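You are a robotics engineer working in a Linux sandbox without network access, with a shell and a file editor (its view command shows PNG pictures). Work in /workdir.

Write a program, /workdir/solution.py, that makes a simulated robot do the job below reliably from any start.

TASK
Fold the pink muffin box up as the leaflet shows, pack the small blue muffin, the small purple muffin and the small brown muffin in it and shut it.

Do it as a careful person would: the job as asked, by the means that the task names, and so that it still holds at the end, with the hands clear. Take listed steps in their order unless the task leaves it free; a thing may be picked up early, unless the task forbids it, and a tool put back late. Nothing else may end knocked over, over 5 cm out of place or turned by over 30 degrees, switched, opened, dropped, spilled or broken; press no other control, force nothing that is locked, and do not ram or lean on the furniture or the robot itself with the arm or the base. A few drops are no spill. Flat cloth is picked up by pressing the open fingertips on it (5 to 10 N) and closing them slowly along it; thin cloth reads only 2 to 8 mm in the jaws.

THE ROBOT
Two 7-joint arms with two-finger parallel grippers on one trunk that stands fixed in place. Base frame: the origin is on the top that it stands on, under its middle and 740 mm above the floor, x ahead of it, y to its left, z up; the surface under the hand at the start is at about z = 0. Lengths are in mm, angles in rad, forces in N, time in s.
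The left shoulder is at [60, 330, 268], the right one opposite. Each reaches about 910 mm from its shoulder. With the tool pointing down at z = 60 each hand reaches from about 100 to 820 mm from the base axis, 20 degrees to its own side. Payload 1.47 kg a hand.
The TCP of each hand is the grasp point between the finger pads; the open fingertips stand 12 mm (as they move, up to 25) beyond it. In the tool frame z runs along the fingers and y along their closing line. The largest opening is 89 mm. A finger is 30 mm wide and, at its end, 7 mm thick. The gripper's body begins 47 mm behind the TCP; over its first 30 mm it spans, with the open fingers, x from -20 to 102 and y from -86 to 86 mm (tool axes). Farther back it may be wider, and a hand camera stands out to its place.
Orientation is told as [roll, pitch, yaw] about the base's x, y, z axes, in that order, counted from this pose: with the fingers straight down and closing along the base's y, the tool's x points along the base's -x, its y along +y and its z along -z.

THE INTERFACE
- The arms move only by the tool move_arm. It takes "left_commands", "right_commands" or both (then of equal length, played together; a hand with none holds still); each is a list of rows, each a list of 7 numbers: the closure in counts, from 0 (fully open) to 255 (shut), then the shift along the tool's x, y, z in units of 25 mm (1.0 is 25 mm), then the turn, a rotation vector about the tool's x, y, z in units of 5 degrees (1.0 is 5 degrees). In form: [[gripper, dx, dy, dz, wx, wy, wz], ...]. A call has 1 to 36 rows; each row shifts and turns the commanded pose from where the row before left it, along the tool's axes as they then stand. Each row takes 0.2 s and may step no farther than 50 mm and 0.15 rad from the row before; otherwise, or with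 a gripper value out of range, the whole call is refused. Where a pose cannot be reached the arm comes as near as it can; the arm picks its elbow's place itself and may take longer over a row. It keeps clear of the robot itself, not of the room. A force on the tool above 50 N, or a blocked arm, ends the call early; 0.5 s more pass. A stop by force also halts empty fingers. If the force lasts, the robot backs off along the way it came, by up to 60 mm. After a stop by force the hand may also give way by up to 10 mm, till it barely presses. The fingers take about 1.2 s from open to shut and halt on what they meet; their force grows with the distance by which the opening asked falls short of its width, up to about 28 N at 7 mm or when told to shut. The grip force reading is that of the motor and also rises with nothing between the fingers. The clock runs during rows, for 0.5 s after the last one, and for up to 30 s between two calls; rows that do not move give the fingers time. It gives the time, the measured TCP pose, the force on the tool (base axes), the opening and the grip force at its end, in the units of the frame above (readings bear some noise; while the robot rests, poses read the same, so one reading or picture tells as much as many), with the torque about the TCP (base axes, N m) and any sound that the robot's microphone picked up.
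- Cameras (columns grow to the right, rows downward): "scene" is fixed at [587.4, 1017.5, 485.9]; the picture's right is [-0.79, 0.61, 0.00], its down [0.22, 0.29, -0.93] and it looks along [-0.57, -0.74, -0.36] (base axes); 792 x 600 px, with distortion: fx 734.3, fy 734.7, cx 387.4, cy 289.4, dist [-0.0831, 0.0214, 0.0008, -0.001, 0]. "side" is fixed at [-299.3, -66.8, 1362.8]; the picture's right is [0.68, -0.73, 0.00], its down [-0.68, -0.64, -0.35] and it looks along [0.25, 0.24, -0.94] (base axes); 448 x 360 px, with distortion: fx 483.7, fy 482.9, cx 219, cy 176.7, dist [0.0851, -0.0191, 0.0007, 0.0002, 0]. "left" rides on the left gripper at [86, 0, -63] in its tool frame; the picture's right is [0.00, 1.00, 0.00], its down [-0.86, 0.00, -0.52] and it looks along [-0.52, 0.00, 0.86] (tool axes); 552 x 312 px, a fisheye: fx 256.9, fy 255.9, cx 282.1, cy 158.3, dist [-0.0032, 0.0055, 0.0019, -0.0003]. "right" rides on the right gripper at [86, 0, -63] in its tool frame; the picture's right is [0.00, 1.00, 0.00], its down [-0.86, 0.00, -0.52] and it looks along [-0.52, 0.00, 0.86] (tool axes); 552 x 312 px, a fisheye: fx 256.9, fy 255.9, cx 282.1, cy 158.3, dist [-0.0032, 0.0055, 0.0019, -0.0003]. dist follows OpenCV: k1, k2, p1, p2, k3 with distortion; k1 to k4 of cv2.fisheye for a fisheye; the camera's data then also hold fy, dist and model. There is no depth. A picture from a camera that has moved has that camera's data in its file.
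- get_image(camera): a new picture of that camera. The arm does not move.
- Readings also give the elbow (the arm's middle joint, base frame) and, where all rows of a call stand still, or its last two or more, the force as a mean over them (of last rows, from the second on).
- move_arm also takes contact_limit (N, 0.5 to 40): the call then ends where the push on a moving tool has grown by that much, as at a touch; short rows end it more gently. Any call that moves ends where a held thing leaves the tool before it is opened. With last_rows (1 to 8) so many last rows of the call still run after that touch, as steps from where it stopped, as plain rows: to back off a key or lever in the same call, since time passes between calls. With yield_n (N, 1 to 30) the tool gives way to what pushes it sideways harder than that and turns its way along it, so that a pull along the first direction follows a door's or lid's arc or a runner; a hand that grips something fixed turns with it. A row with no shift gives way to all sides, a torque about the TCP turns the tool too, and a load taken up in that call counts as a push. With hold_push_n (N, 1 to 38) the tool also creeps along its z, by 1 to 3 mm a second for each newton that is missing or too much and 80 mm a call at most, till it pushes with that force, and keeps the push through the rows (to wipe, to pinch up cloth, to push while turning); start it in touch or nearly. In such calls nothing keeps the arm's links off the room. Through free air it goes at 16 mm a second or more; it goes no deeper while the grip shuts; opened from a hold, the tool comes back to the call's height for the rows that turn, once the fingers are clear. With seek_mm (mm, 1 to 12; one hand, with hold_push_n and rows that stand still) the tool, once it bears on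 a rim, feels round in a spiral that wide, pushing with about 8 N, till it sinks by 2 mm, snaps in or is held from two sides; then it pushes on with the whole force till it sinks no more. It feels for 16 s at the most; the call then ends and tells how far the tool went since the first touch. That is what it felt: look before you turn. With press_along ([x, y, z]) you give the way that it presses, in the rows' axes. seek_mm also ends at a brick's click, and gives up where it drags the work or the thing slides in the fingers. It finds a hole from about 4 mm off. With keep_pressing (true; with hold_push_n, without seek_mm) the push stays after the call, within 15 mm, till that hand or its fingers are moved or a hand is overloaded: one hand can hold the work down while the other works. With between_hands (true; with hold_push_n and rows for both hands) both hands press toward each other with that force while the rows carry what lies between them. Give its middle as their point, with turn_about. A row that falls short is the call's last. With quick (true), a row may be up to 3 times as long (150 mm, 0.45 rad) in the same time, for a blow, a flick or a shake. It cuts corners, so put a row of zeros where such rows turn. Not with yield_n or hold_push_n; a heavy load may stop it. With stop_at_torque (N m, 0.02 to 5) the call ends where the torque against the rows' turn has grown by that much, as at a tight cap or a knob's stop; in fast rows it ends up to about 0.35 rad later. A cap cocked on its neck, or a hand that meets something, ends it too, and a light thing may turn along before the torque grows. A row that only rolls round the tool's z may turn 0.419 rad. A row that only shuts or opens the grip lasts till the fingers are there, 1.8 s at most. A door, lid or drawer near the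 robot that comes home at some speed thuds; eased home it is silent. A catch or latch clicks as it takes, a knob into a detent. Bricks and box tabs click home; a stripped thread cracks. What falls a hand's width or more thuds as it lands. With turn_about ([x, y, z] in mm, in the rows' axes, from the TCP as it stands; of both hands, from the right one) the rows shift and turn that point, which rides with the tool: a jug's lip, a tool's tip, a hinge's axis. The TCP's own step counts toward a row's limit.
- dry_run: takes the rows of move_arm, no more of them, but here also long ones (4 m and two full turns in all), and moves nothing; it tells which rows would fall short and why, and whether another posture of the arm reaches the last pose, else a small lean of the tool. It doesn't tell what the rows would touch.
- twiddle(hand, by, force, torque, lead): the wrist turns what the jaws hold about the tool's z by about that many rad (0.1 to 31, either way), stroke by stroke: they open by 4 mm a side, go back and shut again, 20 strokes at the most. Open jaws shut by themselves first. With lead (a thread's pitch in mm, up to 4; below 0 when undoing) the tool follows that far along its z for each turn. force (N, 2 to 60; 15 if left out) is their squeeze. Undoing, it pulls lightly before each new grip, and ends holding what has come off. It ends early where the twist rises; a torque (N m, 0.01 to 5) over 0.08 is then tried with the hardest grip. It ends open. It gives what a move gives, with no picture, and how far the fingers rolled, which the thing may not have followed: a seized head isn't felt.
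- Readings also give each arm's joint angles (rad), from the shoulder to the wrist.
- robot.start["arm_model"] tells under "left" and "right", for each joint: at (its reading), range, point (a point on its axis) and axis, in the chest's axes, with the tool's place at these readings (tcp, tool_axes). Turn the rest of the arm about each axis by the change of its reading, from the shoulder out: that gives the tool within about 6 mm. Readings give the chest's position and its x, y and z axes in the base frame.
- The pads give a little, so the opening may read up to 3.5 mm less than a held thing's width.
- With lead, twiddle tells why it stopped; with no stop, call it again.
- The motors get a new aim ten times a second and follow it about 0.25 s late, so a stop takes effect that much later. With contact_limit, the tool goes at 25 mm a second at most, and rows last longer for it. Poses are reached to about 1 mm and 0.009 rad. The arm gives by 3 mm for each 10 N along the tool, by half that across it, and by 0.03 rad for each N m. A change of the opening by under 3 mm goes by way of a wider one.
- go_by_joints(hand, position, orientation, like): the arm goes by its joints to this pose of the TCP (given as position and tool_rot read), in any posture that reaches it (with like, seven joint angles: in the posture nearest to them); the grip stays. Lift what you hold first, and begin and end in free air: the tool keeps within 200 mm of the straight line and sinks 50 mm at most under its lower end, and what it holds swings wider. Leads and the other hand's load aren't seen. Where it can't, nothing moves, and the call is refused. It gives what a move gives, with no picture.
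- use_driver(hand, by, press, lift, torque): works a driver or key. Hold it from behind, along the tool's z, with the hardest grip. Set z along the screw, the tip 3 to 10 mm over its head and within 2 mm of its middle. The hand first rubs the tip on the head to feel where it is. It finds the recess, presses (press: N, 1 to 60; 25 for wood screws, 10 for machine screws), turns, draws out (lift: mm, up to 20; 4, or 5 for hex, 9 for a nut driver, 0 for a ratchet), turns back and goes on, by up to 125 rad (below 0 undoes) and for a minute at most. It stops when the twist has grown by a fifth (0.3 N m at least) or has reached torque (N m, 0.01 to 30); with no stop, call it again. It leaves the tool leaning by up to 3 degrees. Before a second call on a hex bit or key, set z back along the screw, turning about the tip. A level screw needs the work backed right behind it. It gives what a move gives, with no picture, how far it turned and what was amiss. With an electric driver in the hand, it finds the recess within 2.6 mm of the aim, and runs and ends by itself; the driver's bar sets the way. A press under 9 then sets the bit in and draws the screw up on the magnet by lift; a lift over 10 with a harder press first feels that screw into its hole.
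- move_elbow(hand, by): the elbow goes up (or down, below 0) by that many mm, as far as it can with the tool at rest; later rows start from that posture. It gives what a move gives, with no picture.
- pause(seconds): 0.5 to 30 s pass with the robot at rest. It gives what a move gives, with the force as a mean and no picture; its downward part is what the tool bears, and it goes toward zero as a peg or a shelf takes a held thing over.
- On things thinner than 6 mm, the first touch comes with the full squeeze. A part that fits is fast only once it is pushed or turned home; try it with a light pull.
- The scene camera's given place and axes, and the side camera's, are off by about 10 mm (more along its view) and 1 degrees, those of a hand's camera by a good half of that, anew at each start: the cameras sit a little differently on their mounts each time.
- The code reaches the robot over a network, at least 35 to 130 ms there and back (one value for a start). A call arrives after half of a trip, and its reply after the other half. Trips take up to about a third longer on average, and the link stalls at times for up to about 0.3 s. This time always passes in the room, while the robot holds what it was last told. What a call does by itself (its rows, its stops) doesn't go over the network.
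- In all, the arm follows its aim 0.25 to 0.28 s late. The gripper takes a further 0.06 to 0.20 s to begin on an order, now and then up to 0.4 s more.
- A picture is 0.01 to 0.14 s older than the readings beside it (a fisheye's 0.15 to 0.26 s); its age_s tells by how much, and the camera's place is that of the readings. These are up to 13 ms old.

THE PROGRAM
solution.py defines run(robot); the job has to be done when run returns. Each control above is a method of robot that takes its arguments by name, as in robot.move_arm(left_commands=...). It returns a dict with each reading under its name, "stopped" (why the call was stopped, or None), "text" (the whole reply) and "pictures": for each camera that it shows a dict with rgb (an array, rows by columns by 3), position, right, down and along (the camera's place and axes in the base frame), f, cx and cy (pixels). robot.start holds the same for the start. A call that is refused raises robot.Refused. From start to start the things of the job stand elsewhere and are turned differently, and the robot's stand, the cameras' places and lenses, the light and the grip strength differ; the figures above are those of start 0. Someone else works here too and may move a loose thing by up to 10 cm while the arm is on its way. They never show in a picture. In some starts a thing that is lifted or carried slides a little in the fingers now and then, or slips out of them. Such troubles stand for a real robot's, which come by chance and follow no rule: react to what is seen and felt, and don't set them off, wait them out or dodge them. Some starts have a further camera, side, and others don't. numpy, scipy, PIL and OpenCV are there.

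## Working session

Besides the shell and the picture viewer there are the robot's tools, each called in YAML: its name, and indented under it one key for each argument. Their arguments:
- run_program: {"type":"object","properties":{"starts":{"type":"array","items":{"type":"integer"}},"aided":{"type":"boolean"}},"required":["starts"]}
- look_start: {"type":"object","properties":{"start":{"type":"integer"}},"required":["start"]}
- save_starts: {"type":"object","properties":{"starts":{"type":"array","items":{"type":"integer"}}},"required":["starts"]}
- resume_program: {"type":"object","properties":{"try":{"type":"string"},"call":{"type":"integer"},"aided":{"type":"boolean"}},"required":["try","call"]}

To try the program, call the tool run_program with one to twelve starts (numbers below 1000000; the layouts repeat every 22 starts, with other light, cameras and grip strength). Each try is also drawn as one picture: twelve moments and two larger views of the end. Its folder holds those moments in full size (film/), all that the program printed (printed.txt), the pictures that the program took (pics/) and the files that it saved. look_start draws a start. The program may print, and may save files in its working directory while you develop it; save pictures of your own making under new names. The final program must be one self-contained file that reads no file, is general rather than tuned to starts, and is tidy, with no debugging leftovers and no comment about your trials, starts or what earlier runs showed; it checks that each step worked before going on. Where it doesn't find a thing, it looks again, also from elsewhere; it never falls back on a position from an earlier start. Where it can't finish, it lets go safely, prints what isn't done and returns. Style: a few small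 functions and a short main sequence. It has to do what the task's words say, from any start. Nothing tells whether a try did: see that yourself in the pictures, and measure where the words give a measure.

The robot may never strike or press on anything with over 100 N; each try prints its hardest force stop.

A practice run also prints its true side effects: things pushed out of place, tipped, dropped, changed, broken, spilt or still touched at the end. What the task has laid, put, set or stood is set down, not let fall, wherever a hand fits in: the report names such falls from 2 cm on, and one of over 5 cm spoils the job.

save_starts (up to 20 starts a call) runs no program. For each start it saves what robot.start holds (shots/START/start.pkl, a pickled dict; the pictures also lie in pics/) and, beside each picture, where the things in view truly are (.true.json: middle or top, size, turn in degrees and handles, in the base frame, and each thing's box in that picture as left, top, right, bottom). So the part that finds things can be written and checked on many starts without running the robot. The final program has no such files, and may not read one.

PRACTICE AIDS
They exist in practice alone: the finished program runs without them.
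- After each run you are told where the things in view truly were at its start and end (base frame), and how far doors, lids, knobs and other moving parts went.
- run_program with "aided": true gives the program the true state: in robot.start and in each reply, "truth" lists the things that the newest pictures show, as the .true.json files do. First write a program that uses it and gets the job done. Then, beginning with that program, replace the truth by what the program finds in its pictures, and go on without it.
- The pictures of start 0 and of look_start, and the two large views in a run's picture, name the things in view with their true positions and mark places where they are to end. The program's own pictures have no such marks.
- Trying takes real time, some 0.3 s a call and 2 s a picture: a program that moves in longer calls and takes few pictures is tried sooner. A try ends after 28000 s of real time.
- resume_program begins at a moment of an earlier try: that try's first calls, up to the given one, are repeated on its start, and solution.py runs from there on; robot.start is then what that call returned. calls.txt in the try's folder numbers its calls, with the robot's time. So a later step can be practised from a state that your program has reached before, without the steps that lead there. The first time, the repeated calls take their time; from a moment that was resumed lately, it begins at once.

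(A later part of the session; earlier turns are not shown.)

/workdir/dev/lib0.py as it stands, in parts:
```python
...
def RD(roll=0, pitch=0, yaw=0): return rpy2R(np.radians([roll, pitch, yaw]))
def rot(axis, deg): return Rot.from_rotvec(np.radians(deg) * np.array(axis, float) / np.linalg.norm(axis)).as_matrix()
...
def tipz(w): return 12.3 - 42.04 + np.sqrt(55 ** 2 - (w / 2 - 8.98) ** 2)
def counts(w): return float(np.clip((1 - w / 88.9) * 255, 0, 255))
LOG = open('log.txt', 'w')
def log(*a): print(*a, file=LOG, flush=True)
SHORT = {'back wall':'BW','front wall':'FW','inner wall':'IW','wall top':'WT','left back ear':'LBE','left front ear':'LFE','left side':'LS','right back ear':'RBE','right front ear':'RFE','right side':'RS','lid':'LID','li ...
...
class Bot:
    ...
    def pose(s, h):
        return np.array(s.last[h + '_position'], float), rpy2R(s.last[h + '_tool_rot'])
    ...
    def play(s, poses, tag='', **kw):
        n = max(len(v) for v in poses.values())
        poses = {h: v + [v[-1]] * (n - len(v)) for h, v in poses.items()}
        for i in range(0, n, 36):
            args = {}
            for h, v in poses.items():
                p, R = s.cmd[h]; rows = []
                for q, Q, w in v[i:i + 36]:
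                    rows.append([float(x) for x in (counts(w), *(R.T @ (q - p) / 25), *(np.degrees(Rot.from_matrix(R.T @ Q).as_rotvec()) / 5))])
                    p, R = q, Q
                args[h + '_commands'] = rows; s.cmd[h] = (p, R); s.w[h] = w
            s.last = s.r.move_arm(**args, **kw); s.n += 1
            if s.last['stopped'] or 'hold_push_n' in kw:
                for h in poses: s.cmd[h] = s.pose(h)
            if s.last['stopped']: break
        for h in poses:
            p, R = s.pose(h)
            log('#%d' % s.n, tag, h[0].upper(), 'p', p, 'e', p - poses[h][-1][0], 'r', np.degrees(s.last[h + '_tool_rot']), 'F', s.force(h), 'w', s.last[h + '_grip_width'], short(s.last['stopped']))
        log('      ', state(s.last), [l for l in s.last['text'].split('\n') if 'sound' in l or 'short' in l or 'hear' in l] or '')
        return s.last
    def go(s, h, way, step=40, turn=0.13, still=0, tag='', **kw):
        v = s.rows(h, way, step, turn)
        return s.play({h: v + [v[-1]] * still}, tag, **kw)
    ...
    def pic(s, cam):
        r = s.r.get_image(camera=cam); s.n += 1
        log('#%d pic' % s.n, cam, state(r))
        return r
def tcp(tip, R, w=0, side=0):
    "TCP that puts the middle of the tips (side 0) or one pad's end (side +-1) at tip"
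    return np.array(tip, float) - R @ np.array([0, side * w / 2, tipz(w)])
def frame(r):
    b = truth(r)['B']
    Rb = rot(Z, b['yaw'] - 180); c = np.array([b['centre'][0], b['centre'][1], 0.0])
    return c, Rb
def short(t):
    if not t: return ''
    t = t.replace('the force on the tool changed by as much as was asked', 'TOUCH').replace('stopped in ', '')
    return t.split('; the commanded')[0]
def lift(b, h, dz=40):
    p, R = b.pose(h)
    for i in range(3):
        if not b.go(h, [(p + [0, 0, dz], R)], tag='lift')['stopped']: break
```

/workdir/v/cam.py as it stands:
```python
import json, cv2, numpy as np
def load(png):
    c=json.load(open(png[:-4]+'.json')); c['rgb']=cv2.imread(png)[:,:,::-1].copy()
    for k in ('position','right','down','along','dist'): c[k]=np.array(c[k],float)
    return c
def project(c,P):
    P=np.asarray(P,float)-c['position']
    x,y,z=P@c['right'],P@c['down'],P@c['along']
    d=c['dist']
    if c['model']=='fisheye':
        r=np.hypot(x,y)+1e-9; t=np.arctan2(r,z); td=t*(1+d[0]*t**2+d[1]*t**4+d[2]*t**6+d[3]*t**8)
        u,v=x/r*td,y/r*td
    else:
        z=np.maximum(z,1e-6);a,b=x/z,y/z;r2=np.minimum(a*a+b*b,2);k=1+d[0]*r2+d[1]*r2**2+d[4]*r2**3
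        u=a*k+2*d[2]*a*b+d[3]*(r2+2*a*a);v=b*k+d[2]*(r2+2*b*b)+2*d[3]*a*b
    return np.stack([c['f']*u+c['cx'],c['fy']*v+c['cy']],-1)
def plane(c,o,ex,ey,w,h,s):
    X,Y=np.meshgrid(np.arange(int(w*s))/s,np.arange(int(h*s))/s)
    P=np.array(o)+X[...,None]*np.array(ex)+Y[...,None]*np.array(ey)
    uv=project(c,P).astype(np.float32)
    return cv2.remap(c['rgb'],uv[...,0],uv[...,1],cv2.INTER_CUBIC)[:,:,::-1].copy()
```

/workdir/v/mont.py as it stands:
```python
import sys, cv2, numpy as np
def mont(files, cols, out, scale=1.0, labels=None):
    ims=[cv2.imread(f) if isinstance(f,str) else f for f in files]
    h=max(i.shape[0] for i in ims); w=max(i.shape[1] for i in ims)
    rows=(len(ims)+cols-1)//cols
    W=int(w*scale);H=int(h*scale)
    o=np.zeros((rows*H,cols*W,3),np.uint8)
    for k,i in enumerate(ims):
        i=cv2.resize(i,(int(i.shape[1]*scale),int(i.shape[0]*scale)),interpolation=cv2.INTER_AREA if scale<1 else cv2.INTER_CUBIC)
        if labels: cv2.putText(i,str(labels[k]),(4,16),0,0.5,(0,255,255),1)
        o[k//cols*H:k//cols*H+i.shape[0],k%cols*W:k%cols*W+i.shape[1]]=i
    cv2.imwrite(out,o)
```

resume_program:
  try: "004_start0"
  call: 22
  aided: true

```text
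start 0: the program ran to its end; ended at 72 s after 21 calls; force stops 0; side effects: none; picture: runs/005_start0/film.png
truly, at the start (base frame, mm): pink muffin box middle [194.0, 155.0, 2.0], turned 176.0 degrees; small blue muffin middle [206.0, 473.0, 21.0], turned -111.0 degrees; pink muffin box inside top [194.0, 153.0, 3.0], turned 176.0 degrees; small purple muffin middle [121.0, 497.0, 21.0], turned -41.0 degrees; small brown muffin middle [42.0, 537.0, 21.0], turned 29.0 degrees; box leaflet middle [417.0, 121.0, 133.0], turned -92.0 degrees; pink muffin box left back ear middle [289.0, 41.0, 2.0], turned to 0.0 degrees (shut 90.0, open 0.0); pink muffin box left side middle [296.0, 148.0, 2.0], turned to -0.0 degrees (shut 90.0, open 0.0); pink muffin box left lid wing middle [271.0, -64.0, 2.0], turned to 0.0 degrees (shut 90.0, open 0.0); pink muffin box back wall middle [187.0, 48.0, 2.0], turned to -0.0 degrees (shut 90.0, open 0.0); pink muffin box left front ear middle [303.0, 255.0, 2.0], turned to -0.0 degrees (shut 90.0, open 0.0); pink muffin box lid middle [180.0, -54.0, 2.0], turned to 0.0 degrees (shut 90.0, open 0.0); folded blue t-shirt middle [292.0, 871.0, 31.0], turned -89.0 degrees; long platter middle [123.0, 501.0, 6.0], turned 69.0 degrees; folded navy t-shirt middle [295.0, 875.0, 10.0], turned -91.0 degrees; pink muffin box front wall middle [202.0, 262.0, 2.0], turned to -0.0 degrees (shut 90.0, open 0.0)
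truly, at the end (base frame, mm): pink muffin box middle [184.0, 64.0, 2.0], turned -180.0 degrees; small blue muffin middle [206.0, 473.0, 21.0], turned -111.0 degrees; pink muffin box inside top [184.0, 62.0, 3.0], turned -180.0 degrees; small purple muffin middle [121.0, 497.0, 21.0], turned -41.0 degrees; small brown muffin middle [42.0, 537.0, 21.0], turned 29.0 degrees; pink muffin box left side middle [286.0, 65.0, 2.0], turned to -0.0 degrees (shut 90.0, open 0.0); pink muffin box left back ear middle [286.0, -42.0, 2.0], turned to 0.3 degrees (shut 90.0, open 0.0); pink muffin box left front ear middle [286.0, 172.0, 2.0], turned to 0.2 degrees (shut 90.0, open 0.0); pink muffin box back wall middle [184.0, -43.0, 2.0], turned to 0.0 degrees (shut 90.0, open 0.0); pink muffin box front wall middle [184.0, 171.0, 2.0], turned to 0.2 degrees (shut 90.0, open 0.0); box leaflet middle [418.0, 121.0, 133.0], turned -92.0 degrees; pink muffin box wall top middle [184.0, 200.0, 2.0], turned to 0.0 degrees (shut 90.0, open 0.0); pink muffin box inner wall middle [184.0, 229.0, 2.0], turned to 0.0 degrees (shut 90.0, open 0.0); pink muffin box right side middle [82.0, 64.0, 2.0], turned to 0.2 degrees (shut 90.0, open 0.0); pink muffin box left lid wing middle [276.0, -148.0, 2.0], turned to 0.1 degrees (shut 90.0, open 0.0); pink muffin box right back ear middle [82.0, -43.0, 2.0], turned to 0.4 degrees (shut 90.0, open 0.0)
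truly, parts that move: pink muffin box left back ear turns from 90 (shut) to 0 (open) degrees: 0 at the start, 0 to 0.4 on the way, 0.3 at the end; pink muffin box left side turns from 90 (shut) to 0 (open) degrees: -0 at the start, -0 to 5.2 on the way, -0 at the end; pink muffin box left lid wing turns from 90 (shut) to 0 (open) degrees: 0 at the start, 0 to 0.1 on the way, 0.1 at the end; pink muffin box back wall turns from 90 (shut) to 0 (open) degrees: -0 at the start, -0 to 0.4 on the way, 0 at the end; pink muffin box left front ear turns from 90 (shut) to 0 (open) degrees: -0 at the start, -0 to 0.2 on the way, 0.2 at the end; pink muffin box lid turns from 90 (shut) to 0 (open) degrees: 0 at the start, -0.4 to 0 on the way, 0 at the end; pink muffin box front wall turns from 90 (shut) to 0 (open) degrees: -0 at the start, -0 to 0.2 on the way, 0.2 at the end; pink muffin box lid flap turns from 90 (shut) to 0 (open) degrees: 0 at the start, 0 to 0 on the way, 0 at the end
```

```bash
cd /workdir; dev/lg
```

```text
runs/005_start0
#1 lift R p [149.1 -74.   66.8] e [-1.3 -0.3 -1.6] r [-0.7  5.4  0.9] F [-1.  -0.4  0.9] w 0.2 
       box ([168.0, 59.0, 2.0], -179.0, 0)  
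#2 pic scene box ([168.0, 59.0, 2.0], -179.0, 0) 
#3  R p [268.   60.9  26.8] e [ 0.   0.2 -0.1] r [ 1.5 -0.3 90.8] F [-0.1  0.  -0.6] w 66.0 
       box ([168.0, 59.0, 2.0], -179.0, 0)  
#4 touch R p [267.8  60.8  21.6] e [-0.2  0.1  7.7] r [ 1.6 -0.3 90.7] F [ 0.5 -0.1  2.7] w 66.0 row 5 (right hand): TOUCH
       box ([168.0, 59.0, 2.0], -179.0, 0)  
z0 2.7941833145678707
#5 press R p [267.1  61.2  21.1] e [-0.9  0.5  2.4] r [ 1.8  0.  91.1] F [-0.8 -0.8  5.5] w 66.8 
       box ([168.0, 59.0, 2.0], -179.0, 0)  
#6 pinch R p [265.   61.4  23.5] e [1.5 0.7 2.8] r [ 1.6  0.1 91.1] F [ 2.1 -0.6  5. ] w 58.0 
       box ([166.0, 59.0, 2.0], -179.0, 0)  
4.4
#7 phi 3 R p [263.   61.7  25.6] e [1.2 1.1 2.7] r [-2.7 -0.2 91. ] F [ 0.8 -0.7  7. ] w 58.0 
       box ([166.0, 60.0, 2.0], -179.0, 0) LS 5 
4.1 [-0.03, 0.25, -0.01]
#8 phi 8 R p [259.3  62.   26.6] e [0.1 1.4 1.3] r [-4.1 -0.1 91.1] F [0.9 0.  0.9] w 60.3 row 3 (right hand): the held thing left the tool
       box ([165.0, 60.0, 2.0], -179.0, 0)  
0.1 [-0.01, 0.02, 0.0]
#9 phi 15 R p [253.6  62.6  30.2] e [-1.7  2.1  2. ] r [-14.4  -0.3  91.2] F [-3.2  0.7  7.7] w 56.4 
       box ([170.0, 61.0, 2.0], -179.0, 0)  
2.2 [0.04, 0.29, -0.03]
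#10 phi 25 R p [250.4  60.8  31.3] e [ 0.8  0.4 -0. ] r [-25.1  -0.3  90.9] F [-0.6  0.7  2.6] w 55.4 
       box ([175.0, 61.0, 2.0], -179.0, 0)  
0.2 [0.0, 0.09, 0.01]
#11 phi 35 R p [244.   59.9  33.4] e [ 0.6 -0.4  0.1] r [-35.    0.   90.8] F [-0.2 -0.3  2.9] w 55.3 
       box ([174.0, 60.0, 2.0], -179.0, 0)  
0.1 [-0.01, 0.07, -0.05]
#12 phi 25 R p [245.2  60.   30.7] e [ 0.3 -0.3  0. ] r [-25.2  -0.3  91. ] F [ 0.5 -0.2  2.2] w 45.4 
       box ([175.0, 60.0, 2.0], -179.0, 0)  
0.0 [-0.03, -0.01, 0.0]
#13 phi 15 R p [245.   60.7  29.1] e [-0.   0.4  1. ] r [-15.    0.   91.1] F [-0.3 -0.6  3.5] w 36.1 
       box ([176.0, 61.0, 2.0], -179.0, 0)  
0.2 [-0.02, 0.08, 0.02]
#14 phi 5 R p [246.2  60.5  27.8] e [1.5 0.2 1.9] r [-5.1 -0.2 91.2] F [ 0.  -0.5  4.1] w 25.6 
       box ([176.0, 61.0, 2.0], -179.0, 0)  
0.1 [-0.04, 0.04, 0.02]
#15 phi 0 R p [245.   60.5  28. ] e [3.  0.2 3. ] r [-0.4 -0.1 90.9] F [ 1.7 -1.3  5.8] w 15.4 
       box ([176.0, 61.0, 2.0], -179.0, 0)  
0.1 [-0.05, -0.08, 0.01]
#16 pic scene box ([176.0, 61.0, 2.0], -179.0, 0) 
#17 pic right box ([176.0, 61.0, 2.0], -179.0, 0) 
#18 open R p [268.4  62.1  20.7] e [0.9 1.4 1.2] r [ 0.1 -0.3 90.9] F [-0.9  0.4  6.5] w 66.1 
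       box ([184.0, 64.0, 2.0], -180.0, 0)  
box ([184.0, 64.0, 2.0], -180.0, 0) 
#19 lift R p [269.   62.7  60.8] e [0.6 0.6 0.1] r [ 0.  -0.2 90.9] F [ 0.7 -0.2  0.4] w 65.5 
       box ([184.0, 64.0, 2.0], -180.0, 0)  
#20 pic scene box ([184.0, 64.0, 2.0], -180.0, 0) 
```

```bash
cd /workdir; cat >> dev/lib0.py <<'E'
def press(b, h, tip, R, w, f, keep=False):
    tip = np.array(tip, float)
    b.go(h, [(tcp(tip + 40 * Z, R, w), R, w), (tcp(tip + 5 * Z, R, w), R, w)])
    b.go(h, [(tcp(tip - 8 * Z, R, w), R, w)], step=3, contact_limit=3, tag='touch')
    kw = dict(keep_pressing=True) if keep else {}
    b.go(h, [b.cmd[h]], still=4, hold_push_n=f, press_along=[float(x) for x in R.T @ -Z], tag='press', **kw)
def drag(b, h, goal, yaw=0):
    for k in range(4):
        c, Rb = frame(b.last)
        d = np.array([goal[0], goal[1], 0]) - c
        if np.linalg.norm(d) < 3: break
        p, R = b.cmd[h]
        b.go(h, [(p + d * 1.3, R)], step=8, hold_push_n=8, tag='drag')
E
cat > dev/e5.py <<'E'
def run(robot):
    b = Bot(robot)
    c,Rb = frame(b.last)
    b.go('right',[((250,100,200),RD(0,0,45),0)])
    press(b,'right',c+[0,30,3],RD(0,0,45),0,8)
    drag(b,'right',(160,20))
    lift(b,'right')
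    c,Rb = frame(b.pic('side'))
    press(b,'right',c+Rb@[30,-70,3],Rb@RD(15,0,90),0,20,True)
    b.go('left',[((250,550,330),RD(0,0,-20)),((300,300,330),RD(0,0,-60)),((240,130,200),RD(0,0,-90))])
    b.pic('scene'); b.pic('side')
    h='left'
    o = Rb@X; C = c+Rb@[76.5,60,1.5]
    ax = np.cross(o,Z)
    R = rot(ax,-3)@Rb@RD(0,0,-90)
    w=88.9
    def hand(u,z): return (tcp(C+u*o+z*Z,R,w,+1),R,w)
    b.go(h,[hand(57,40),hand(57,4)],still=2)
    b.go(h,[hand(57,-6)],step=2,contact_limit=3,tag='touch')
    p,Q=b.pose(h); z0=(p+Q@[0,w/2,tipz(w)]-C)[2]; log('z0',z0)
    b.go(h,[hand(57,z0+0.2)],still=2)
    b.go(h,[hand(45,z0+0.2)],step=1,contact_limit=6,tag='edge')
    p,Q=b.pose(h); u0=(p+Q@[0,w/2,tipz(w)]-C)@o; log('u0',u0)
    for th in [0,4,8,12,16,20,30,40,50,60]:
        t=np.radians(th); r=u0-2-th*0.03
        b.go(h,[hand(r*np.cos(t),z0+r*np.sin(t)*0.95)],step=3,still=3,tag='th %d'%th)
    b.pic('scene'); b.pic('side'); b.pic('left')
E
dev/mk e5
```

```text
(no output)
```

run_program:
  starts: [0]
  aided: true

```text
start 0: the program ran to its end; ended at 51 s after 31 calls; force stops 0; side effects: muffin box is still touched; muffin box back is still touched; picture: runs/006_start0/film.png
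truly, at the start (base frame, mm): pink muffin box middle [194.0, 155.0, 2.0], turned 176.0 degrees; small blue muffin middle [206.0, 473.0, 21.0], turned -111.0 degrees; pink muffin box inside top [194.0, 153.0, 3.0], turned 176.0 degrees; small purple muffin middle [121.0, 497.0, 21.0], turned -41.0 degrees; small brown muffin middle [42.0, 537.0, 21.0], turned 29.0 degrees; box leaflet middle [417.0, 121.0, 133.0], turned -92.0 degrees; pink muffin box left back ear middle [289.0, 41.0, 2.0], turned to 0.0 degrees (shut 90.0, open 0.0); pink muffin box left side middle [296.0, 148.0, 2.0], turned to -0.0 degrees (shut 90.0, open 0.0); pink muffin box left lid wing middle [271.0, -64.0, 2.0], turned to 0.0 degrees (shut 90.0, open 0.0); pink muffin box back wall middle [187.0, 48.0, 2.0], turned to -0.0 degrees (shut 90.0, open 0.0); pink muffin box left front ear middle [303.0, 255.0, 2.0], turned to -0.0 degrees (shut 90.0, open 0.0); pink muffin box lid middle [180.0, -54.0, 2.0], turned to 0.0 degrees (shut 90.0, open 0.0); folded blue t-shirt middle [292.0, 871.0, 31.0], turned -89.0 degrees; long platter middle [123.0, 501.0, 6.0], turned 69.0 degrees; folded navy t-shirt middle [295.0, 875.0, 10.0], turned -91.0 degrees; pink muffin box front wall middle [202.0, 262.0, 2.0], turned to -0.0 degrees (shut 90.0, open 0.0)
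truly, at the end (base frame, mm): pink muffin box middle [158.0, 22.0, 2.0], turned -180.0 degrees; small blue muffin middle [206.0, 473.0, 21.0], turned -111.0 degrees; pink muffin box inside top [158.0, 20.0, 3.0], turned -180.0 degrees; small purple muffin middle [121.0, 497.0, 21.0], turned -41.0 degrees; small brown muffin middle [42.0, 537.0, 21.0], turned 29.0 degrees; pink muffin box back wall middle [158.0, -86.0, 2.0], turned to 0.1 degrees (shut 90.0, open 0.0); pink muffin box left back ear middle [260.0, -85.0, 2.0], turned to 0.2 degrees (shut 90.0, open 0.0); pink muffin box left front ear middle [260.0, 129.0, 2.0], turned to -0.0 degrees (shut 90.0, open 0.0); pink muffin box left side middle [260.0, 22.0, 2.0], turned to 0.5 degrees (shut 90.0, open 0.0); pink muffin box front wall middle [157.0, 129.0, 2.0], turned to 0.1 degrees (shut 90.0, open 0.0); pink muffin box wall top middle [157.0, 158.0, 2.0], turned to 0.0 degrees (shut 90.0, open 0.0); pink muffin box inner wall middle [157.0, 186.0, 2.0], turned to 0.0 degrees (shut 90.0, open 0.0); pink muffin box right back ear middle [56.0, -85.0, 2.0], turned to 0.2 degrees (shut 90.0, open 0.0); pink muffin box lid middle [158.0, -188.0, 2.0], turned to -0.1 degrees (shut 90.0, open 0.0); pink muffin box right side middle [56.0, 21.0, 2.0], turned to 0.2 degrees (shut 90.0, open 0.0); pink muffin box left lid wing middle [250.0, -191.0, 2.0], turned to 0.1 degrees (shut 90.0, open 0.0)
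truly, parts that move: pink muffin box left back ear turns from 90 (shut) to 0 (open) degrees: 0 at the start, 0 to 0.2 on the way, 0.2 at the end; pink muffin box left side turns from 90 (shut) to 0 (open) degrees: -0 at the start, -0 to 6.5 on the way, 0.5 at the end; pink muffin box left lid wing turns from 90 (shut) to 0 (open) degrees: 0 at the start, 0 to 0.1 on the way, 0.1 at the end; pink muffin box back wall turns from 90 (shut) to 0 (open) degrees: -0 at the start, -0 to 0.2 on the way, 0.1 at the end; pink muffin box left front ear turns from 90 (shut) to 0 (open) degrees: -0 at the start, -0 to -0 on the way, -0 at the end; pink muffin box lid turns from 90 (shut) to 0 (open) degrees: 0 at the start, -0.1 to 0 on the way, -0.1 at the end; pink muffin box front wall turns from 90 (shut) to 0 (open) degrees: -0 at the start, -0 to 0.1 on the way, 0.1 at the end; pink muffin box right side turns from 90 (shut) to 0 (open) degrees: -0 at the start, -0 to 0.2 on the way, 0.2 at the end
```

```bash
cd /workdir; dev/lg
```

```text
runs/006_start0
#1  R p [249.6 100.3 199.5] e [-0.4  0.3 -0.5] r [-0.3  0.1 45.1] F [-0.2  0.2 -0.2] w 0.2 
       box ([194.0, 155.0, 2.0], 176.0, 0)  
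#2  R p [193.6 184.   31.8] e [-0.4 -1.  -0.7] r [-0.2  0.1 45. ] F [-1.  -0.6  0.6] w 0.2 
       box ([194.0, 155.0, 2.0], 176.0, 0)  
#3 touch R p [194.2 184.4  27.4] e [ 0.2 -0.6  7.9] r [-0.2  0.1 45. ] F [-0.8  0.3  0.5] w 0.2 row 4 (right hand): TOUCH
       box ([194.0, 155.0, 2.0], 176.0, 0)  
#4 press R p [194.2 185.3  27.3] e [ 0.   0.9 -0.1] r [-0.1 -0.1 45. ] F [-0.8 -2.4  7.5] w 0.2 
       box ([195.0, 155.0, 2.0], 176.0, 0)  
#5 drag R p [150.2  13.1  27.2] e [ 1.5  3.3 -0.1] r [ 0.2 -0.4 45. ] F [0.6 4.3 8.3] w 0.2 
       box ([165.0, 52.0, 2.0], 178.0, 0)  
#6 drag R p [143.  -29.2  27.2] e [-0.7 -0.7  0. ] r [ 0.1 -0.3 45. ] F [1.2 2.8 7. ] w 0.2 
       box ([158.0, 21.0, 2.0], 180.0, 0)  
#7 lift R p [142.8 -32.3  63.2] e [-0.2 -3.1 -4. ] r [ 0.1  0.1 45. ] F [ 0.1  0.1 -0.1] w 0.2 
       box ([158.0, 21.0, 2.0], 180.0, 0)  
#8 pic side box ([158.0, 21.0, 2.0], 180.0, 0) 
#9  R p [186.2 -49.7  62.6] e [-8.1 -0.7 30.9] r [11.9  1.2 83.1] F [-0.1 -0.7  0.1] w 0.2 row 8 (right hand): the arm was blocked
       box ([158.0, 21.0, 2.0], 180.0, 0)  
#10 touch R p [190.1 -50.2  39.8] e [-4.2 -1.2 21.1] r [13.2  0.8 87.2] F [-0.6  0.4 -0.6] w 0.2 row 10 (right hand): the arm was blocked (forearm on something outside)
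       box ([158.0, 21.0, 2.0], 180.0, 0)  
#11 press R p [190.3 -50.3  26.6] e [  0.2  -0.1 -13.2] r [13.5  0.8 87.2] F [-2.1 -3.4 13.2] w 0.2 
       box ([158.0, 21.0, 2.0], 180.0, 0)  
#12  L p [240.8 130.8 198.8] e [ 0.8  0.8 -1.2] r [  0.1   0.2 -89.9] F [0.1 0.6 1.2] w 88.9 
       box ([158.0, 21.0, 2.0], 180.0, 0)  
#13 pic scene box ([158.0, 21.0, 2.0], 180.0, 0) 
#14 pic side box ([158.0, 21.0, 2.0], 180.0, 0) 
#15  L p [247.7  79.9  20.4] e [-0.1 -1.1  0.3] r [ -2.8   0.2 -90. ] F [ 0.3 -0.5 -0.3] w 88.9 
       box ([158.0, 21.0, 2.0], 180.0, 0)  
#16 touch L p [248.3  81.1  14.5] e [0.5 0.1 4.4] r [ -2.6   0.1 -90. ] F [-0.2  0.6  1.8] w 88.9 row 5 (left hand): TOUCH
       box ([158.0, 21.0, 2.0], 180.0, 0)  
z0 -1.2813616083397203
#17  L p [247.5  80.9  15. ] e [-0.3 -0.1 -0. ] r [ -3.3   0.  -89.9] F [ 0.2 -0.1  0.5] w 88.9 
       box ([158.0, 21.0, 2.0], 180.0, 0)  
#18 edge L p [241.9  80.9  14.9] e [ 6.1 -0.1 -0.1] r [ -3.   -0.1 -89.7] F [0.9 0.2 0.9] w 88.9 row 10 (left hand): TOUCH
       box ([158.0, 21.0, 2.0], 180.0, 0)  
u0 51.135931052016986
#19 th 0 L p [241.6  81.1  15.1] e [1.7 0.1 0.3] r [ -3.3   0.2 -90. ] F [ 4.   0.7 -0. ] w 88.9 
       box ([158.0, 21.0, 2.0], 180.0, 0)  
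#20 th 4 L p [241.1  81.4  17.9] e [ 1.4  0.4 -0.2] r [ -3.4   0.2 -90.1] F [ 3.1  0.5 -0.7] w 88.9 
       box ([158.0, 21.0, 2.0], 180.0, 0) LS 3 
#21 th 8 L p [240.6  81.8  20.8] e [ 1.4  0.8 -0.5] r [ -3.4   0.2 -90.1] F [ 3.9  1.2 -1.4] w 88.9 
       box ([158.0, 22.0, 2.0], -180.0, 0) LS 6 
#22 th 12 L p [238.8  81.6  24.8] e [0.3 0.6 0.3] r [ -3.4   0.2 -90.2] F [ 0.3  0.1 -0.2] w 88.9 
       box ([158.0, 22.0, 2.0], -180.0, 0)  
#23 th 16 L p [237.8  80.7  27.2] e [ 0.3 -0.3 -0.4] r [ -3.4   0.2 -90.2] F [-0.1  0.2  0.1] w 88.9 
       box ([158.0, 22.0, 2.0], -180.0, 0)  
#24 th 20 L p [236.7  81.   30.8] e [0.3 0.  0.2] r [ -3.4   0.2 -90.2] F [-0.2  0.2 -0.1] w 88.9 
       box ([158.0, 22.0, 2.0], -180.0, 0)  
#25 th 30 L p [233.7  81.5  37.6] e [ 1.2  0.5 -0.1] r [ -3.4   0.2 -90.2] F [-0.  -0.  -0.2] w 88.9 
       box ([158.0, 22.0, 2.0], -180.0, 0)  
#26 th 40 L p [228.1  81.8  43.8] e [ 0.6  0.8 -0.3] r [ -3.4   0.2 -90.2] F [ 0.  -0.1 -0.1] w 88.9 
       box ([158.0, 22.0, 2.0], -180.0, 0)  
#27 th 50 L p [221.8  80.8  49.3] e [ 0.4 -0.2 -0.2] r [ -3.4   0.2 -90.2] F [-0.1  0.1  0.1] w 88.9 
       box ([158.0, 22.0, 2.0], -180.0, 0)  
#28 th 60 L p [215.6  81.5  53.8] e [1.2 0.5 0. ] r [ -3.4   0.2 -90.2] F [-0.3  0.1 -0. ] w 88.9 
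       box ([158.0, 22.0, 2.0], -180.0, 0)  
#29 pic scene box ([158.0, 22.0, 2.0], -180.0, 0) 
#30 pic side box ([158.0, 22.0, 2.0], -180.0, 0) 
#31 pic left box ([158.0, 22.0, 2.0], -180.0, 0) 
```

```bash
cd /workdir; python3 - <<'E'
import sys,glob,json; sys.path.insert(0,'v')
from mont import *
from cam import *
ims=[]
for i,cam in [(0,'scene'),(6,'scene'),(12,'scene'),(15,'scene')]:
    c=load(f'shots/{i}/pics/000_{cam}.png')
    s=0.5
    a=plane(c,[900,900,0],[0,-1,0],[-1,0,0],1900,1200,s)
    for y in range(-900,901,100):
        cv2.line(a,(int((900-y)*s),0),(int((900-y)*s),600),(0,255,255) if y%500==0 else (0,120,120),1); cv2.putText(a,str(y),(int((900-y)*s)+2,12),0,0.4,(0,255,255))
    for x in range(-300,901,100):
        cv2.line(a,(0,int((900-x)*s)),(950,int((900-x)*s)),(0,255,255) if x%500==0 else (0,120,120),1); cv2.putText(a,str(x),(2,int((900-x)*s)-2),0,0.4,(0,255,255))
    ims.append(a)
mont(ims,2,'v/a.png',0.9)
E
```

```text
(no output)
```

View /workdir/v/a.png

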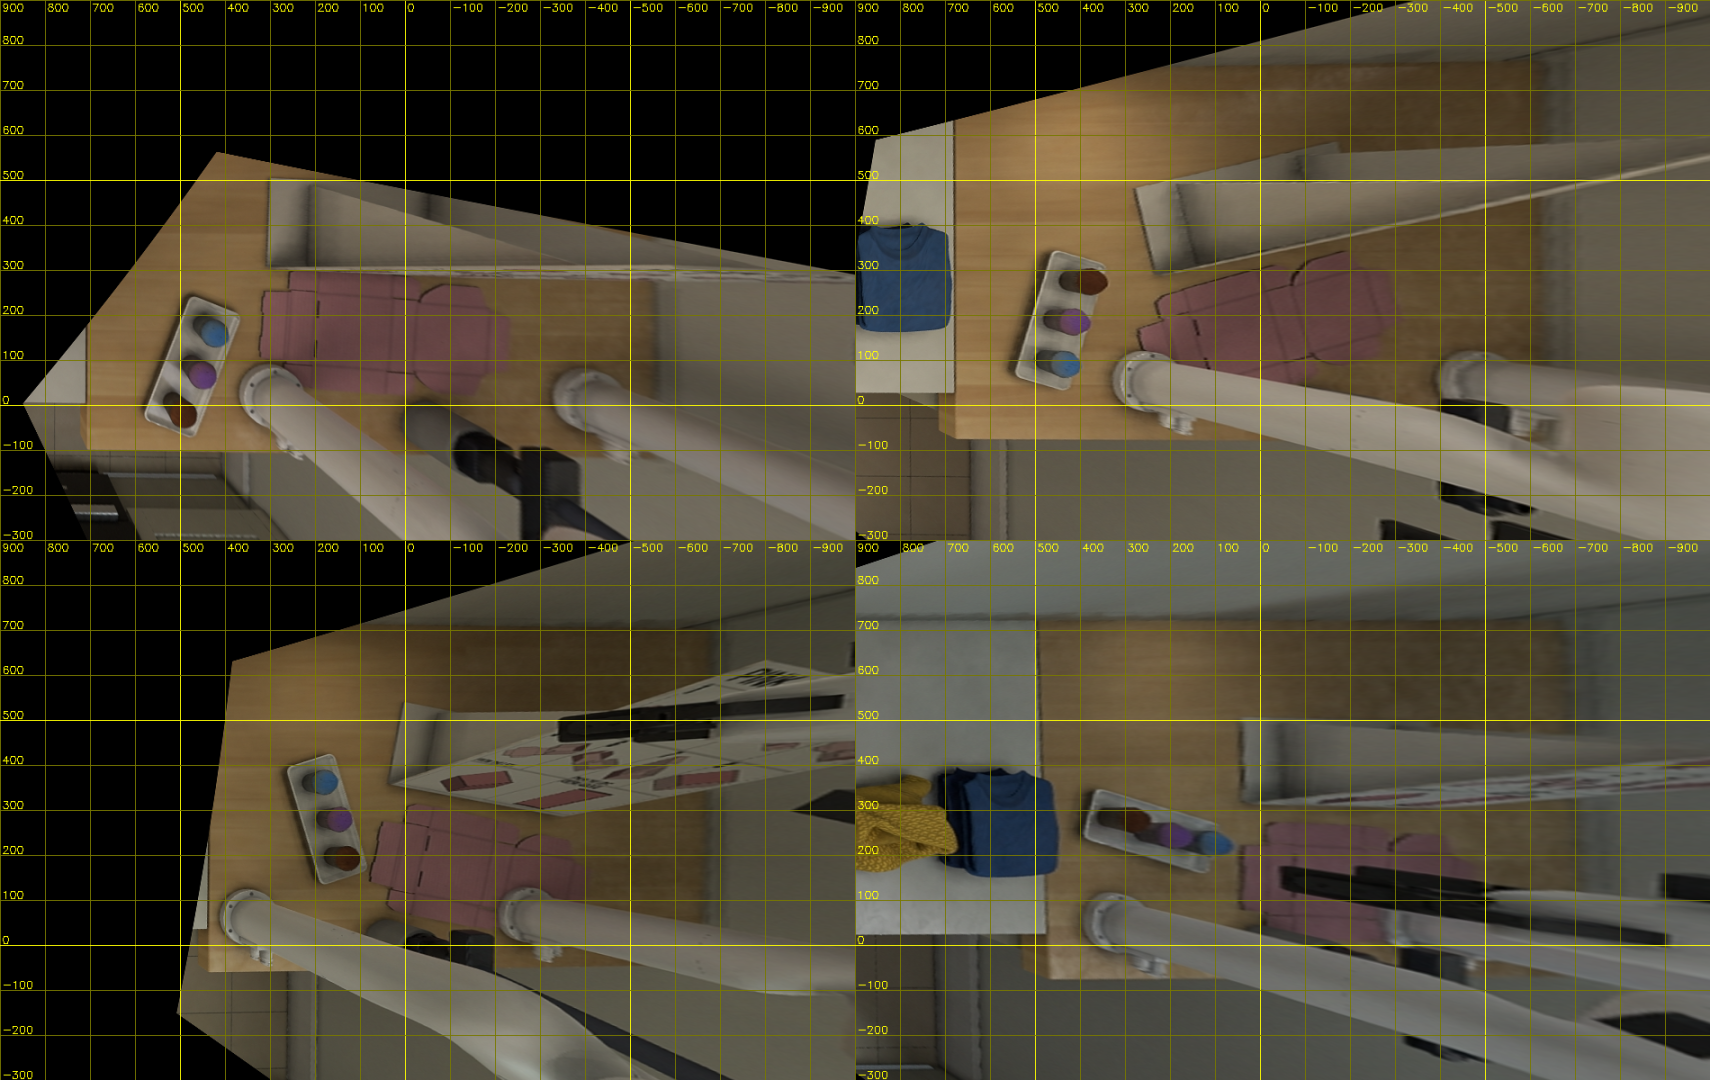

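```bash
cd /workdir; python3 - <<'E'
s=open('dev/lib0.py').read()
s=s.replace("s.last = s.r.move_arm(**args, **kw); s.n += 1","s.last = s.r.move_arm(**args, **kw); s.n += 1; keep(s.n, s.last)")
s=s.replace("r = s.r.get_image(camera=cam); s.n += 1","r = s.r.get_image(camera=cam); s.n += 1; keep(s.n, r)")
s=s.replace("def log(*a)","REC = open('rec.pkl', 'wb')\ndef keep(n, r): pickle.dump((n, {k: v for k, v in r.items() if k != 'pictures'}), REC); REC.flush()\ndef log(*a)")
s=s.replace("s.last[h + '_grip_width'], short(s.last['stopped']))","s.last[h + '_grip_width'], short(s.last['stopped']), ('q %s el %s' % (np.degrees(s.last[h + '_joint angles']).round(), s.last[h + '_elbow']) if VERB[0] or 'block' in (s.last['stopped'] or '') else ''))")
s=s.replace("LOG = open","VERB = [0]\nLOG = open")
open('dev/lib0.py','w').write(s)
E
cat > dev/e6.py <<'E'
def run(robot):
    b = Bot(robot); VERB[0]=1
    b.go('right',[((250,100,200),RD(0,0,45),0)])
    b.go('right',[((194,184,60),RD(0,0,45),0)])
    b.go('right',[((143,-30,60),RD(0,0,45),0)])
    r=b.go('right',[((194,-49,60),RD(15,0,90),0)])
    log(r['text'])
    b.pic('scene'); b.pic('side')
    b.go('right',[((230,50,150),RD(0,0,45),0)])
    r=b.go('right', [((230,-100,230), RD(0,20,0),0)])
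    b.pic('scene'); b.pic('side')
    b.go('right',[((230,50,150),RD(0,0,45),0)])
    log(robot.move_elbow(hand='right',by=-40)['text'])
    rows=[[255,0,-2,0,0,0,0]]*6
    log(robot.dry_run(right_commands=rows))
E
dev/mk e6
```

```text
(no output)
```

run_program:
  starts: [0]

```text
start 0: the program ran to its end; ended at 14 s after 13 calls; force stops 0; side effects: none; picture: runs/007_start0/film.png
truly, at the start (base frame, mm): pink muffin box middle [194.0, 155.0, 2.0], turned 176.0 degrees; small blue muffin middle [206.0, 473.0, 21.0], turned -111.0 degrees; pink muffin box inside top [194.0, 153.0, 3.0], turned 176.0 degrees; small purple muffin middle [121.0, 497.0, 21.0], turned -41.0 degrees; small brown muffin middle [42.0, 537.0, 21.0], turned 29.0 degrees; box leaflet middle [417.0, 121.0, 133.0], turned -92.0 degrees; pink muffin box left back ear middle [289.0, 41.0, 2.0], turned to 0.0 degrees (shut 90.0, open 0.0); pink muffin box left side middle [296.0, 148.0, 2.0], turned to -0.0 degrees (shut 90.0, open 0.0); pink muffin box left lid wing middle [271.0, -64.0, 2.0], turned to 0.0 degrees (shut 90.0, open 0.0); pink muffin box back wall middle [187.0, 48.0, 2.0], turned to -0.0 degrees (shut 90.0, open 0.0); pink muffin box left front ear middle [303.0, 255.0, 2.0], turned to -0.0 degrees (shut 90.0, open 0.0); pink muffin box lid middle [180.0, -54.0, 2.0], turned to 0.0 degrees (shut 90.0, open 0.0); folded blue t-shirt middle [292.0, 871.0, 31.0], turned -89.0 degrees; long platter middle [123.0, 501.0, 6.0], turned 69.0 degrees; folded navy t-shirt middle [295.0, 875.0, 10.0], turned -91.0 degrees; pink muffin box front wall middle [202.0, 262.0, 2.0], turned to -0.0 degrees (shut 90.0, open 0.0)
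truly, at the end (base frame, mm): pink muffin box middle [194.0, 155.0, 2.0], turned 176.0 degrees; small blue muffin middle [206.0, 473.0, 21.0], turned -111.0 degrees; pink muffin box inside top [194.0, 153.0, 3.0], turned 176.0 degrees; small purple muffin middle [121.0, 497.0, 21.0], turned -41.0 degrees; small brown muffin middle [42.0, 537.0, 21.0], turned 29.0 degrees; pink muffin box back wall middle [187.0, 48.0, 2.0], turned to -0.0 degrees (shut 90.0, open 0.0); pink muffin box left back ear middle [289.0, 41.0, 2.0], turned to 0.0 degrees (shut 90.0, open 0.0); pink muffin box lid middle [180.0, -54.0, 2.0], turned to 0.0 degrees (shut 90.0, open 0.0); pink muffin box left side middle [296.0, 148.0, 2.0], turned to -0.0 degrees (shut 90.0, open 0.0); pink muffin box left lid wing middle [271.0, -64.0, 2.0], turned to 0.0 degrees (shut 90.0, open 0.0); box leaflet middle [417.0, 121.0, 133.0], turned -92.0 degrees; pink muffin box right back ear middle [85.0, 55.0, 2.0], turned to 0.0 degrees (shut 90.0, open 0.0); pink muffin box right lid wing middle [89.0, -51.0, 2.0], turned to 0.0 degrees (shut 90.0, open 0.0); pink muffin box right side middle [92.0, 162.0, 2.0], turned to -0.0 degrees (shut 90.0, open 0.0); pink muffin box lid flap middle [174.0, -151.0, 2.0], turned to 0.0 degrees (shut 90.0, open 0.0); pink muffin box front wall middle [202.0, 262.0, 2.0], turned to -0.0 degrees (shut 90.0, open 0.0)
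truly, parts that move: pink muffin box left back ear turns from 90 (shut) to 0 (open) degrees: 0 at the start, 0 to 0 on the way, 0 at the end; pink muffin box left side turns from 90 (shut) to 0 (open) degrees: -0 at the start, -0 to -0 on the way, -0 at the end; pink muffin box left lid wing turns from 90 (shut) to 0 (open) degrees: 0 at the start, 0 to 0 on the way, 0 at the end; pink muffin box back wall turns from 90 (shut) to 0 (open) degrees: -0 at the start, -0 to -0 on the way, -0 at the end; pink muffin box left front ear turns from 90 (shut) to 0 (open) degrees: -0 at the start, -0 to -0 on the way, -0 at the end; pink muffin box lid turns from 90 (shut) to 0 (open) degrees: 0 at the start, 0 to 0 on the way, 0 at the end; pink muffin box front wall turns from 90 (shut) to 0 (open) degrees: -0 at the start, -0 to -0 on the way, -0 at the end; pink muffin box right side turns from 90 (shut) to 0 (open) degrees: -0 at the start, -0 to -0 on the way, -0 at the end
```

```bash
cd /workdir; dev/lg | grep -v -e '^left' -e '^chest' -e 'box None'
```

```text
runs/007_start0
#1  R p [249.6 100.1 198.9] e [-0.4  0.1 -1.1] r [-0.2 -0.2 45.1] F [-0.2  0.1 -0.2] w 0.2  q [  52.    2.   14.  120.   -1.   58. -158.] el [83.8, -277.2, 558.9]
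#2  R p [194.9 183.1  58.6] e [ 0.9 -0.9 -1.4] r [-0.3 -0.2 45. ] F [-0.6 -0.5  1. ] w 0.2  q [  62.   26.   14.  114.  -10.   42. -143.] el [129.2, -173.1, 510.7]
#3  R p [144.  -30.4  58.3] e [ 1.  -0.4 -1.7] r [-0.1 -0.1 45.1] F [-0.5  0.3 -0.6] w 0.2  q [  57.  -11.   19.  161.    7.   30. -156.] el [39.7, -326.7, 564.9]
#4  R p [188.4 -48.1  58.2] e [-5.6  0.9 -1.8] r [12.6  0.9 84. ] F [-0.1  0.   0.3] w 0.2 row 7 (right hand): the arm was blocked q [ 137.  -38.  -85.  154.  -39.   45. -176.] el [225.5, -412.2, 503.7]
clock: 7.9
right_position: [188.4, -48.1, 58.2]
right_tool_rot: [0.22, 0.015, 1.466]
right_wrist_force: [-0.1, 0.0, 0.3]
right_moment: [0.01, 0.02, 0.0]
right_grip_width: 0.2
right_grip_force: 21.8
right_joint angles: [2.391, -0.66, -1.477, 2.686, -0.688, 0.792, -3.072]
right_elbow: [225.5, -412.2, 503.7]
right joints allow a turn about the tool's z of: [6.283, -0.175]
the right forearm leant on something, up to 32 N
stops so far: 1
stopped in row 7 (right hand): the arm was blocked; the commanded pose is now the measured one
#7  R p [230.   50.9 150.4] e [0.  0.9 0.4] r [-0.1 -0.1 44.8] F [-0.2  0.7 -0.1] w 0.2  q [ 147.  -20.  -78.  134.  -25.   53. -140.] el [166.3, -337.4, 549.4]
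#8  R p [229.8 -26.5 193.5] e [ -0.2  73.5 -36.5] r [ 2.2 10.  22. ] F [ 1.1 -0.4 -0.5] w 0.2 row 6 (right hand): the arm was blocked (forearm on something outside) q [ 123.  -34.  -60.  137.  -22.   68. -123.] el [176.6, -424.5, 525.1]
#11  R p [229.9  48.3 148.9] e [-0.1 -1.7 -1.1] r [ 0.   0.2 44.9] F [0.2 0.1 0.1] w 0.2  q [ 145.  -19.  -77.  134.  -24.   53. -141.] el [160.0, -334.2, 546.8]
clock: 14.1
right_position: [229.6, 48.8, 149.1]
right_tool_rot: [0.004, 0.0, 0.784]
right_wrist_force: [-0.2, 0.1, -0.4]
right_moment: [0.0, -0.03, 0.0]
right_grip_width: 0.2
right_grip_force: 21.2
right_joint angles: [2.669, -0.627, -1.41, 2.32, -0.719, 1.065, -2.227]
right_elbow: [229.2, -360.2, 508.1]
hardest press of base, trunk or arm so far: 33 N
stops so far: 2
{'stopped': None, 'text': 'every row is in reach', 'every row is in reach': '', 'pictures': {}}
```

```bash
cd /workdir; cat > dev/e5.py <<'E'
def run(robot):
    b = Bot(robot)
    c,Rb = frame(b.last)
    b.go('right',[((250,100,200),RD(0,0,20),0)])
    press(b,'right',c+[0,30,3],RD(0,0,20),0,8)
    drag(b,'right',(160,20))
    lift(b,'right')
    c,Rb = frame(b.pic('side'))
    press(b,'right',c+Rb@[0,-70,3],Rb@RD(0,0,20),0,30,True)
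    b.go('left',[((250,550,330),RD(0,0,-20)),((300,300,330),RD(0,0,-60)),((250,160,200),RD(0,0,-90))])
    h='left'
    o = Rb@X; C = c+Rb@[76.5,60,1.5]
    ax = np.cross(o,Z)
    R = rot(Rb@X,-15)@rot(ax,-3)@Rb@RD(0,0,-90)
    R = rot(ax,-3)@Rb@RD(0,0,-90)
    w=88.9
    def hand(u,z): return (tcp(C+u*o+z*Z,R,w,+1),R,w)
    b.go(h,[hand(57,40),hand(57,4)],still=2)
    b.go(h,[hand(57,-6)],step=2,contact_limit=3,tag='touch')
    p,Q=b.pose(h); z0=(p+Q@[0,w/2,tipz(w)]-C)[2]; log('z0',z0)
    b.go(h,[hand(57,z0+0.2)],still=2)
    b.go(h,[hand(45,z0+0.2)],step=1,contact_limit=6,tag='edge')
    p,Q=b.pose(h); u0=(p+Q@[0,w/2,tipz(w)]-C)@o; log('u0',u0)
    for th in [0,5,10,15,20,25,30,40,50,60]:
        t=np.radians(th); r=u0*np.cos(t)-7*np.cos(t)**2
        b.go(h,[hand(r,z0+u0*np.sin(t)*0.95)],step=3,still=4,tag='th %d'%th)
    b.pic('scene'); b.pic('side'); b.pic('left')
E
dev/mk e5
```

```text
(no output)
```

run_program:
  starts: [0]
  aided: true

```text
start 0: the program ran to its end; ended at 49 s after 29 calls; force stops 0; side effects: muffin box is still touched; picture: runs/008_start0/film.png
truly, at the start (base frame, mm): pink muffin box middle [194.0, 155.0, 2.0], turned 176.0 degrees; small blue muffin middle [206.0, 473.0, 21.0], turned -111.0 degrees; pink muffin box inside top [194.0, 153.0, 3.0], turned 176.0 degrees; small purple muffin middle [121.0, 497.0, 21.0], turned -41.0 degrees; small brown muffin middle [42.0, 537.0, 21.0], turned 29.0 degrees; box leaflet middle [417.0, 121.0, 133.0], turned -92.0 degrees; pink muffin box left back ear middle [289.0, 41.0, 2.0], turned to 0.0 degrees (shut 90.0, open 0.0); pink muffin box left side middle [296.0, 148.0, 2.0], turned to -0.0 degrees (shut 90.0, open 0.0); pink muffin box left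 lid wing middle [271.0, -64.0, 2.0], turned to 0.0 degrees (shut 90.0, open 0.0); pink muffin box back wall middle [187.0, 48.0, 2.0], turned to -0.0 degrees (shut 90.0, open 0.0); pink muffin box left front ear middle [303.0, 255.0, 2.0], turned to -0.0 degrees (shut 90.0, open 0.0); pink muffin box lid middle [180.0, -54.0, 2.0], turned to 0.0 degrees (shut 90.0, open 0.0); folded blue t-shirt middle [292.0, 871.0, 31.0], turned -89.0 degrees; long platter middle [123.0, 501.0, 6.0], turned 69.0 degrees; folded navy t-shirt middle [295.0, 875.0, 10.0], turned -91.0 degrees; pink muffin box front wall middle [202.0, 262.0, 2.0], turned to -0.0 degrees (shut 90.0, open 0.0)
truly, at the end (base frame, mm): pink muffin box middle [158.0, 26.0, 1.0], turned -179.0 degrees; small blue muffin middle [206.0, 473.0, 21.0], turned -111.0 degrees; pink muffin box inside top [158.0, 24.0, 3.0], turned -179.0 degrees; small purple muffin middle [121.0, 497.0, 21.0], turned -41.0 degrees; small brown muffin middle [42.0, 537.0, 21.0], turned 29.0 degrees; pink muffin box back wall middle [160.0, -82.0, 2.0], turned to 0.4 degrees (shut 90.0, open 0.0); pink muffin box left front ear middle [258.0, 135.0, 2.0], turned to 0.0 degrees (shut 90.0, open 0.0); pink muffin box left side middle [260.0, 27.0, 2.0], turned to 0.1 degrees (shut 90.0, open 0.0); pink muffin box front wall middle [156.0, 133.0, 2.0], turned to 0.2 degrees (shut 90.0, open 0.0); pink muffin box left back ear middle [262.0, -80.0, 2.0], turned to 0.2 degrees (shut 90.0, open 0.0); pink muffin box right back ear middle [58.0, -83.0, 2.0], turned to 0.2 degrees (shut 90.0, open 0.0); pink muffin box wall top middle [156.0, 162.0, 2.0], turned to 0.0 degrees (shut 90.0, open 0.0); pink muffin box right side middle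 [56.0, 24.0, 2.0], turned to 0.2 degrees (shut 90.0, open 0.0); pink muffin box inner wall middle [156.0, 190.0, 2.0], turned to 0.0 degrees (shut 90.0, open 0.0); pink muffin box lid middle [161.0, -184.0, 2.0], turned to -0.4 degrees (shut 90.0, open 0.0); pink muffin box left lid wing middle [253.0, -186.0, 2.0], turned to 0.1 degrees (shut 90.0, open 0.0)
truly, parts that move: pink muffin box left back ear turns from 90 (shut) to 0 (open) degrees: 0 at the start, 0 to 0.2 on the way, 0.2 at the end; pink muffin box left side turns from 90 (shut) to 0 (open) degrees: -0 at the start, -0 to 9.5 on the way, 0.1 at the end; pink muffin box left lid wing turns from 90 (shut) to 0 (open) degrees: 0 at the start, 0 to 0.1 on the way, 0.1 at the end; pink muffin box back wall turns from 90 (shut) to 0 (open) degrees: -0 at the start, -0 to 0.4 on the way, 0.4 at the end; pink muffin box left front ear turns from 90 (shut) to 0 (open) degrees: -0 at the start, -0 to -0 on the way, 0 at the end; pink muffin box lid turns from 90 (shut) to 0 (open) degrees: 0 at the start, -0.4 to 0 on the way, -0.4 at the end; pink muffin box front wall turns from 90 (shut) to 0 (open) degrees: -0 at the start, -0 to 0.2 on the way, 0.2 at the end; pink muffin box right side turns from 90 (shut) to 0 (open) degrees: -0 at the start, -0 to 0.2 on the way, 0.2 at the end
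```

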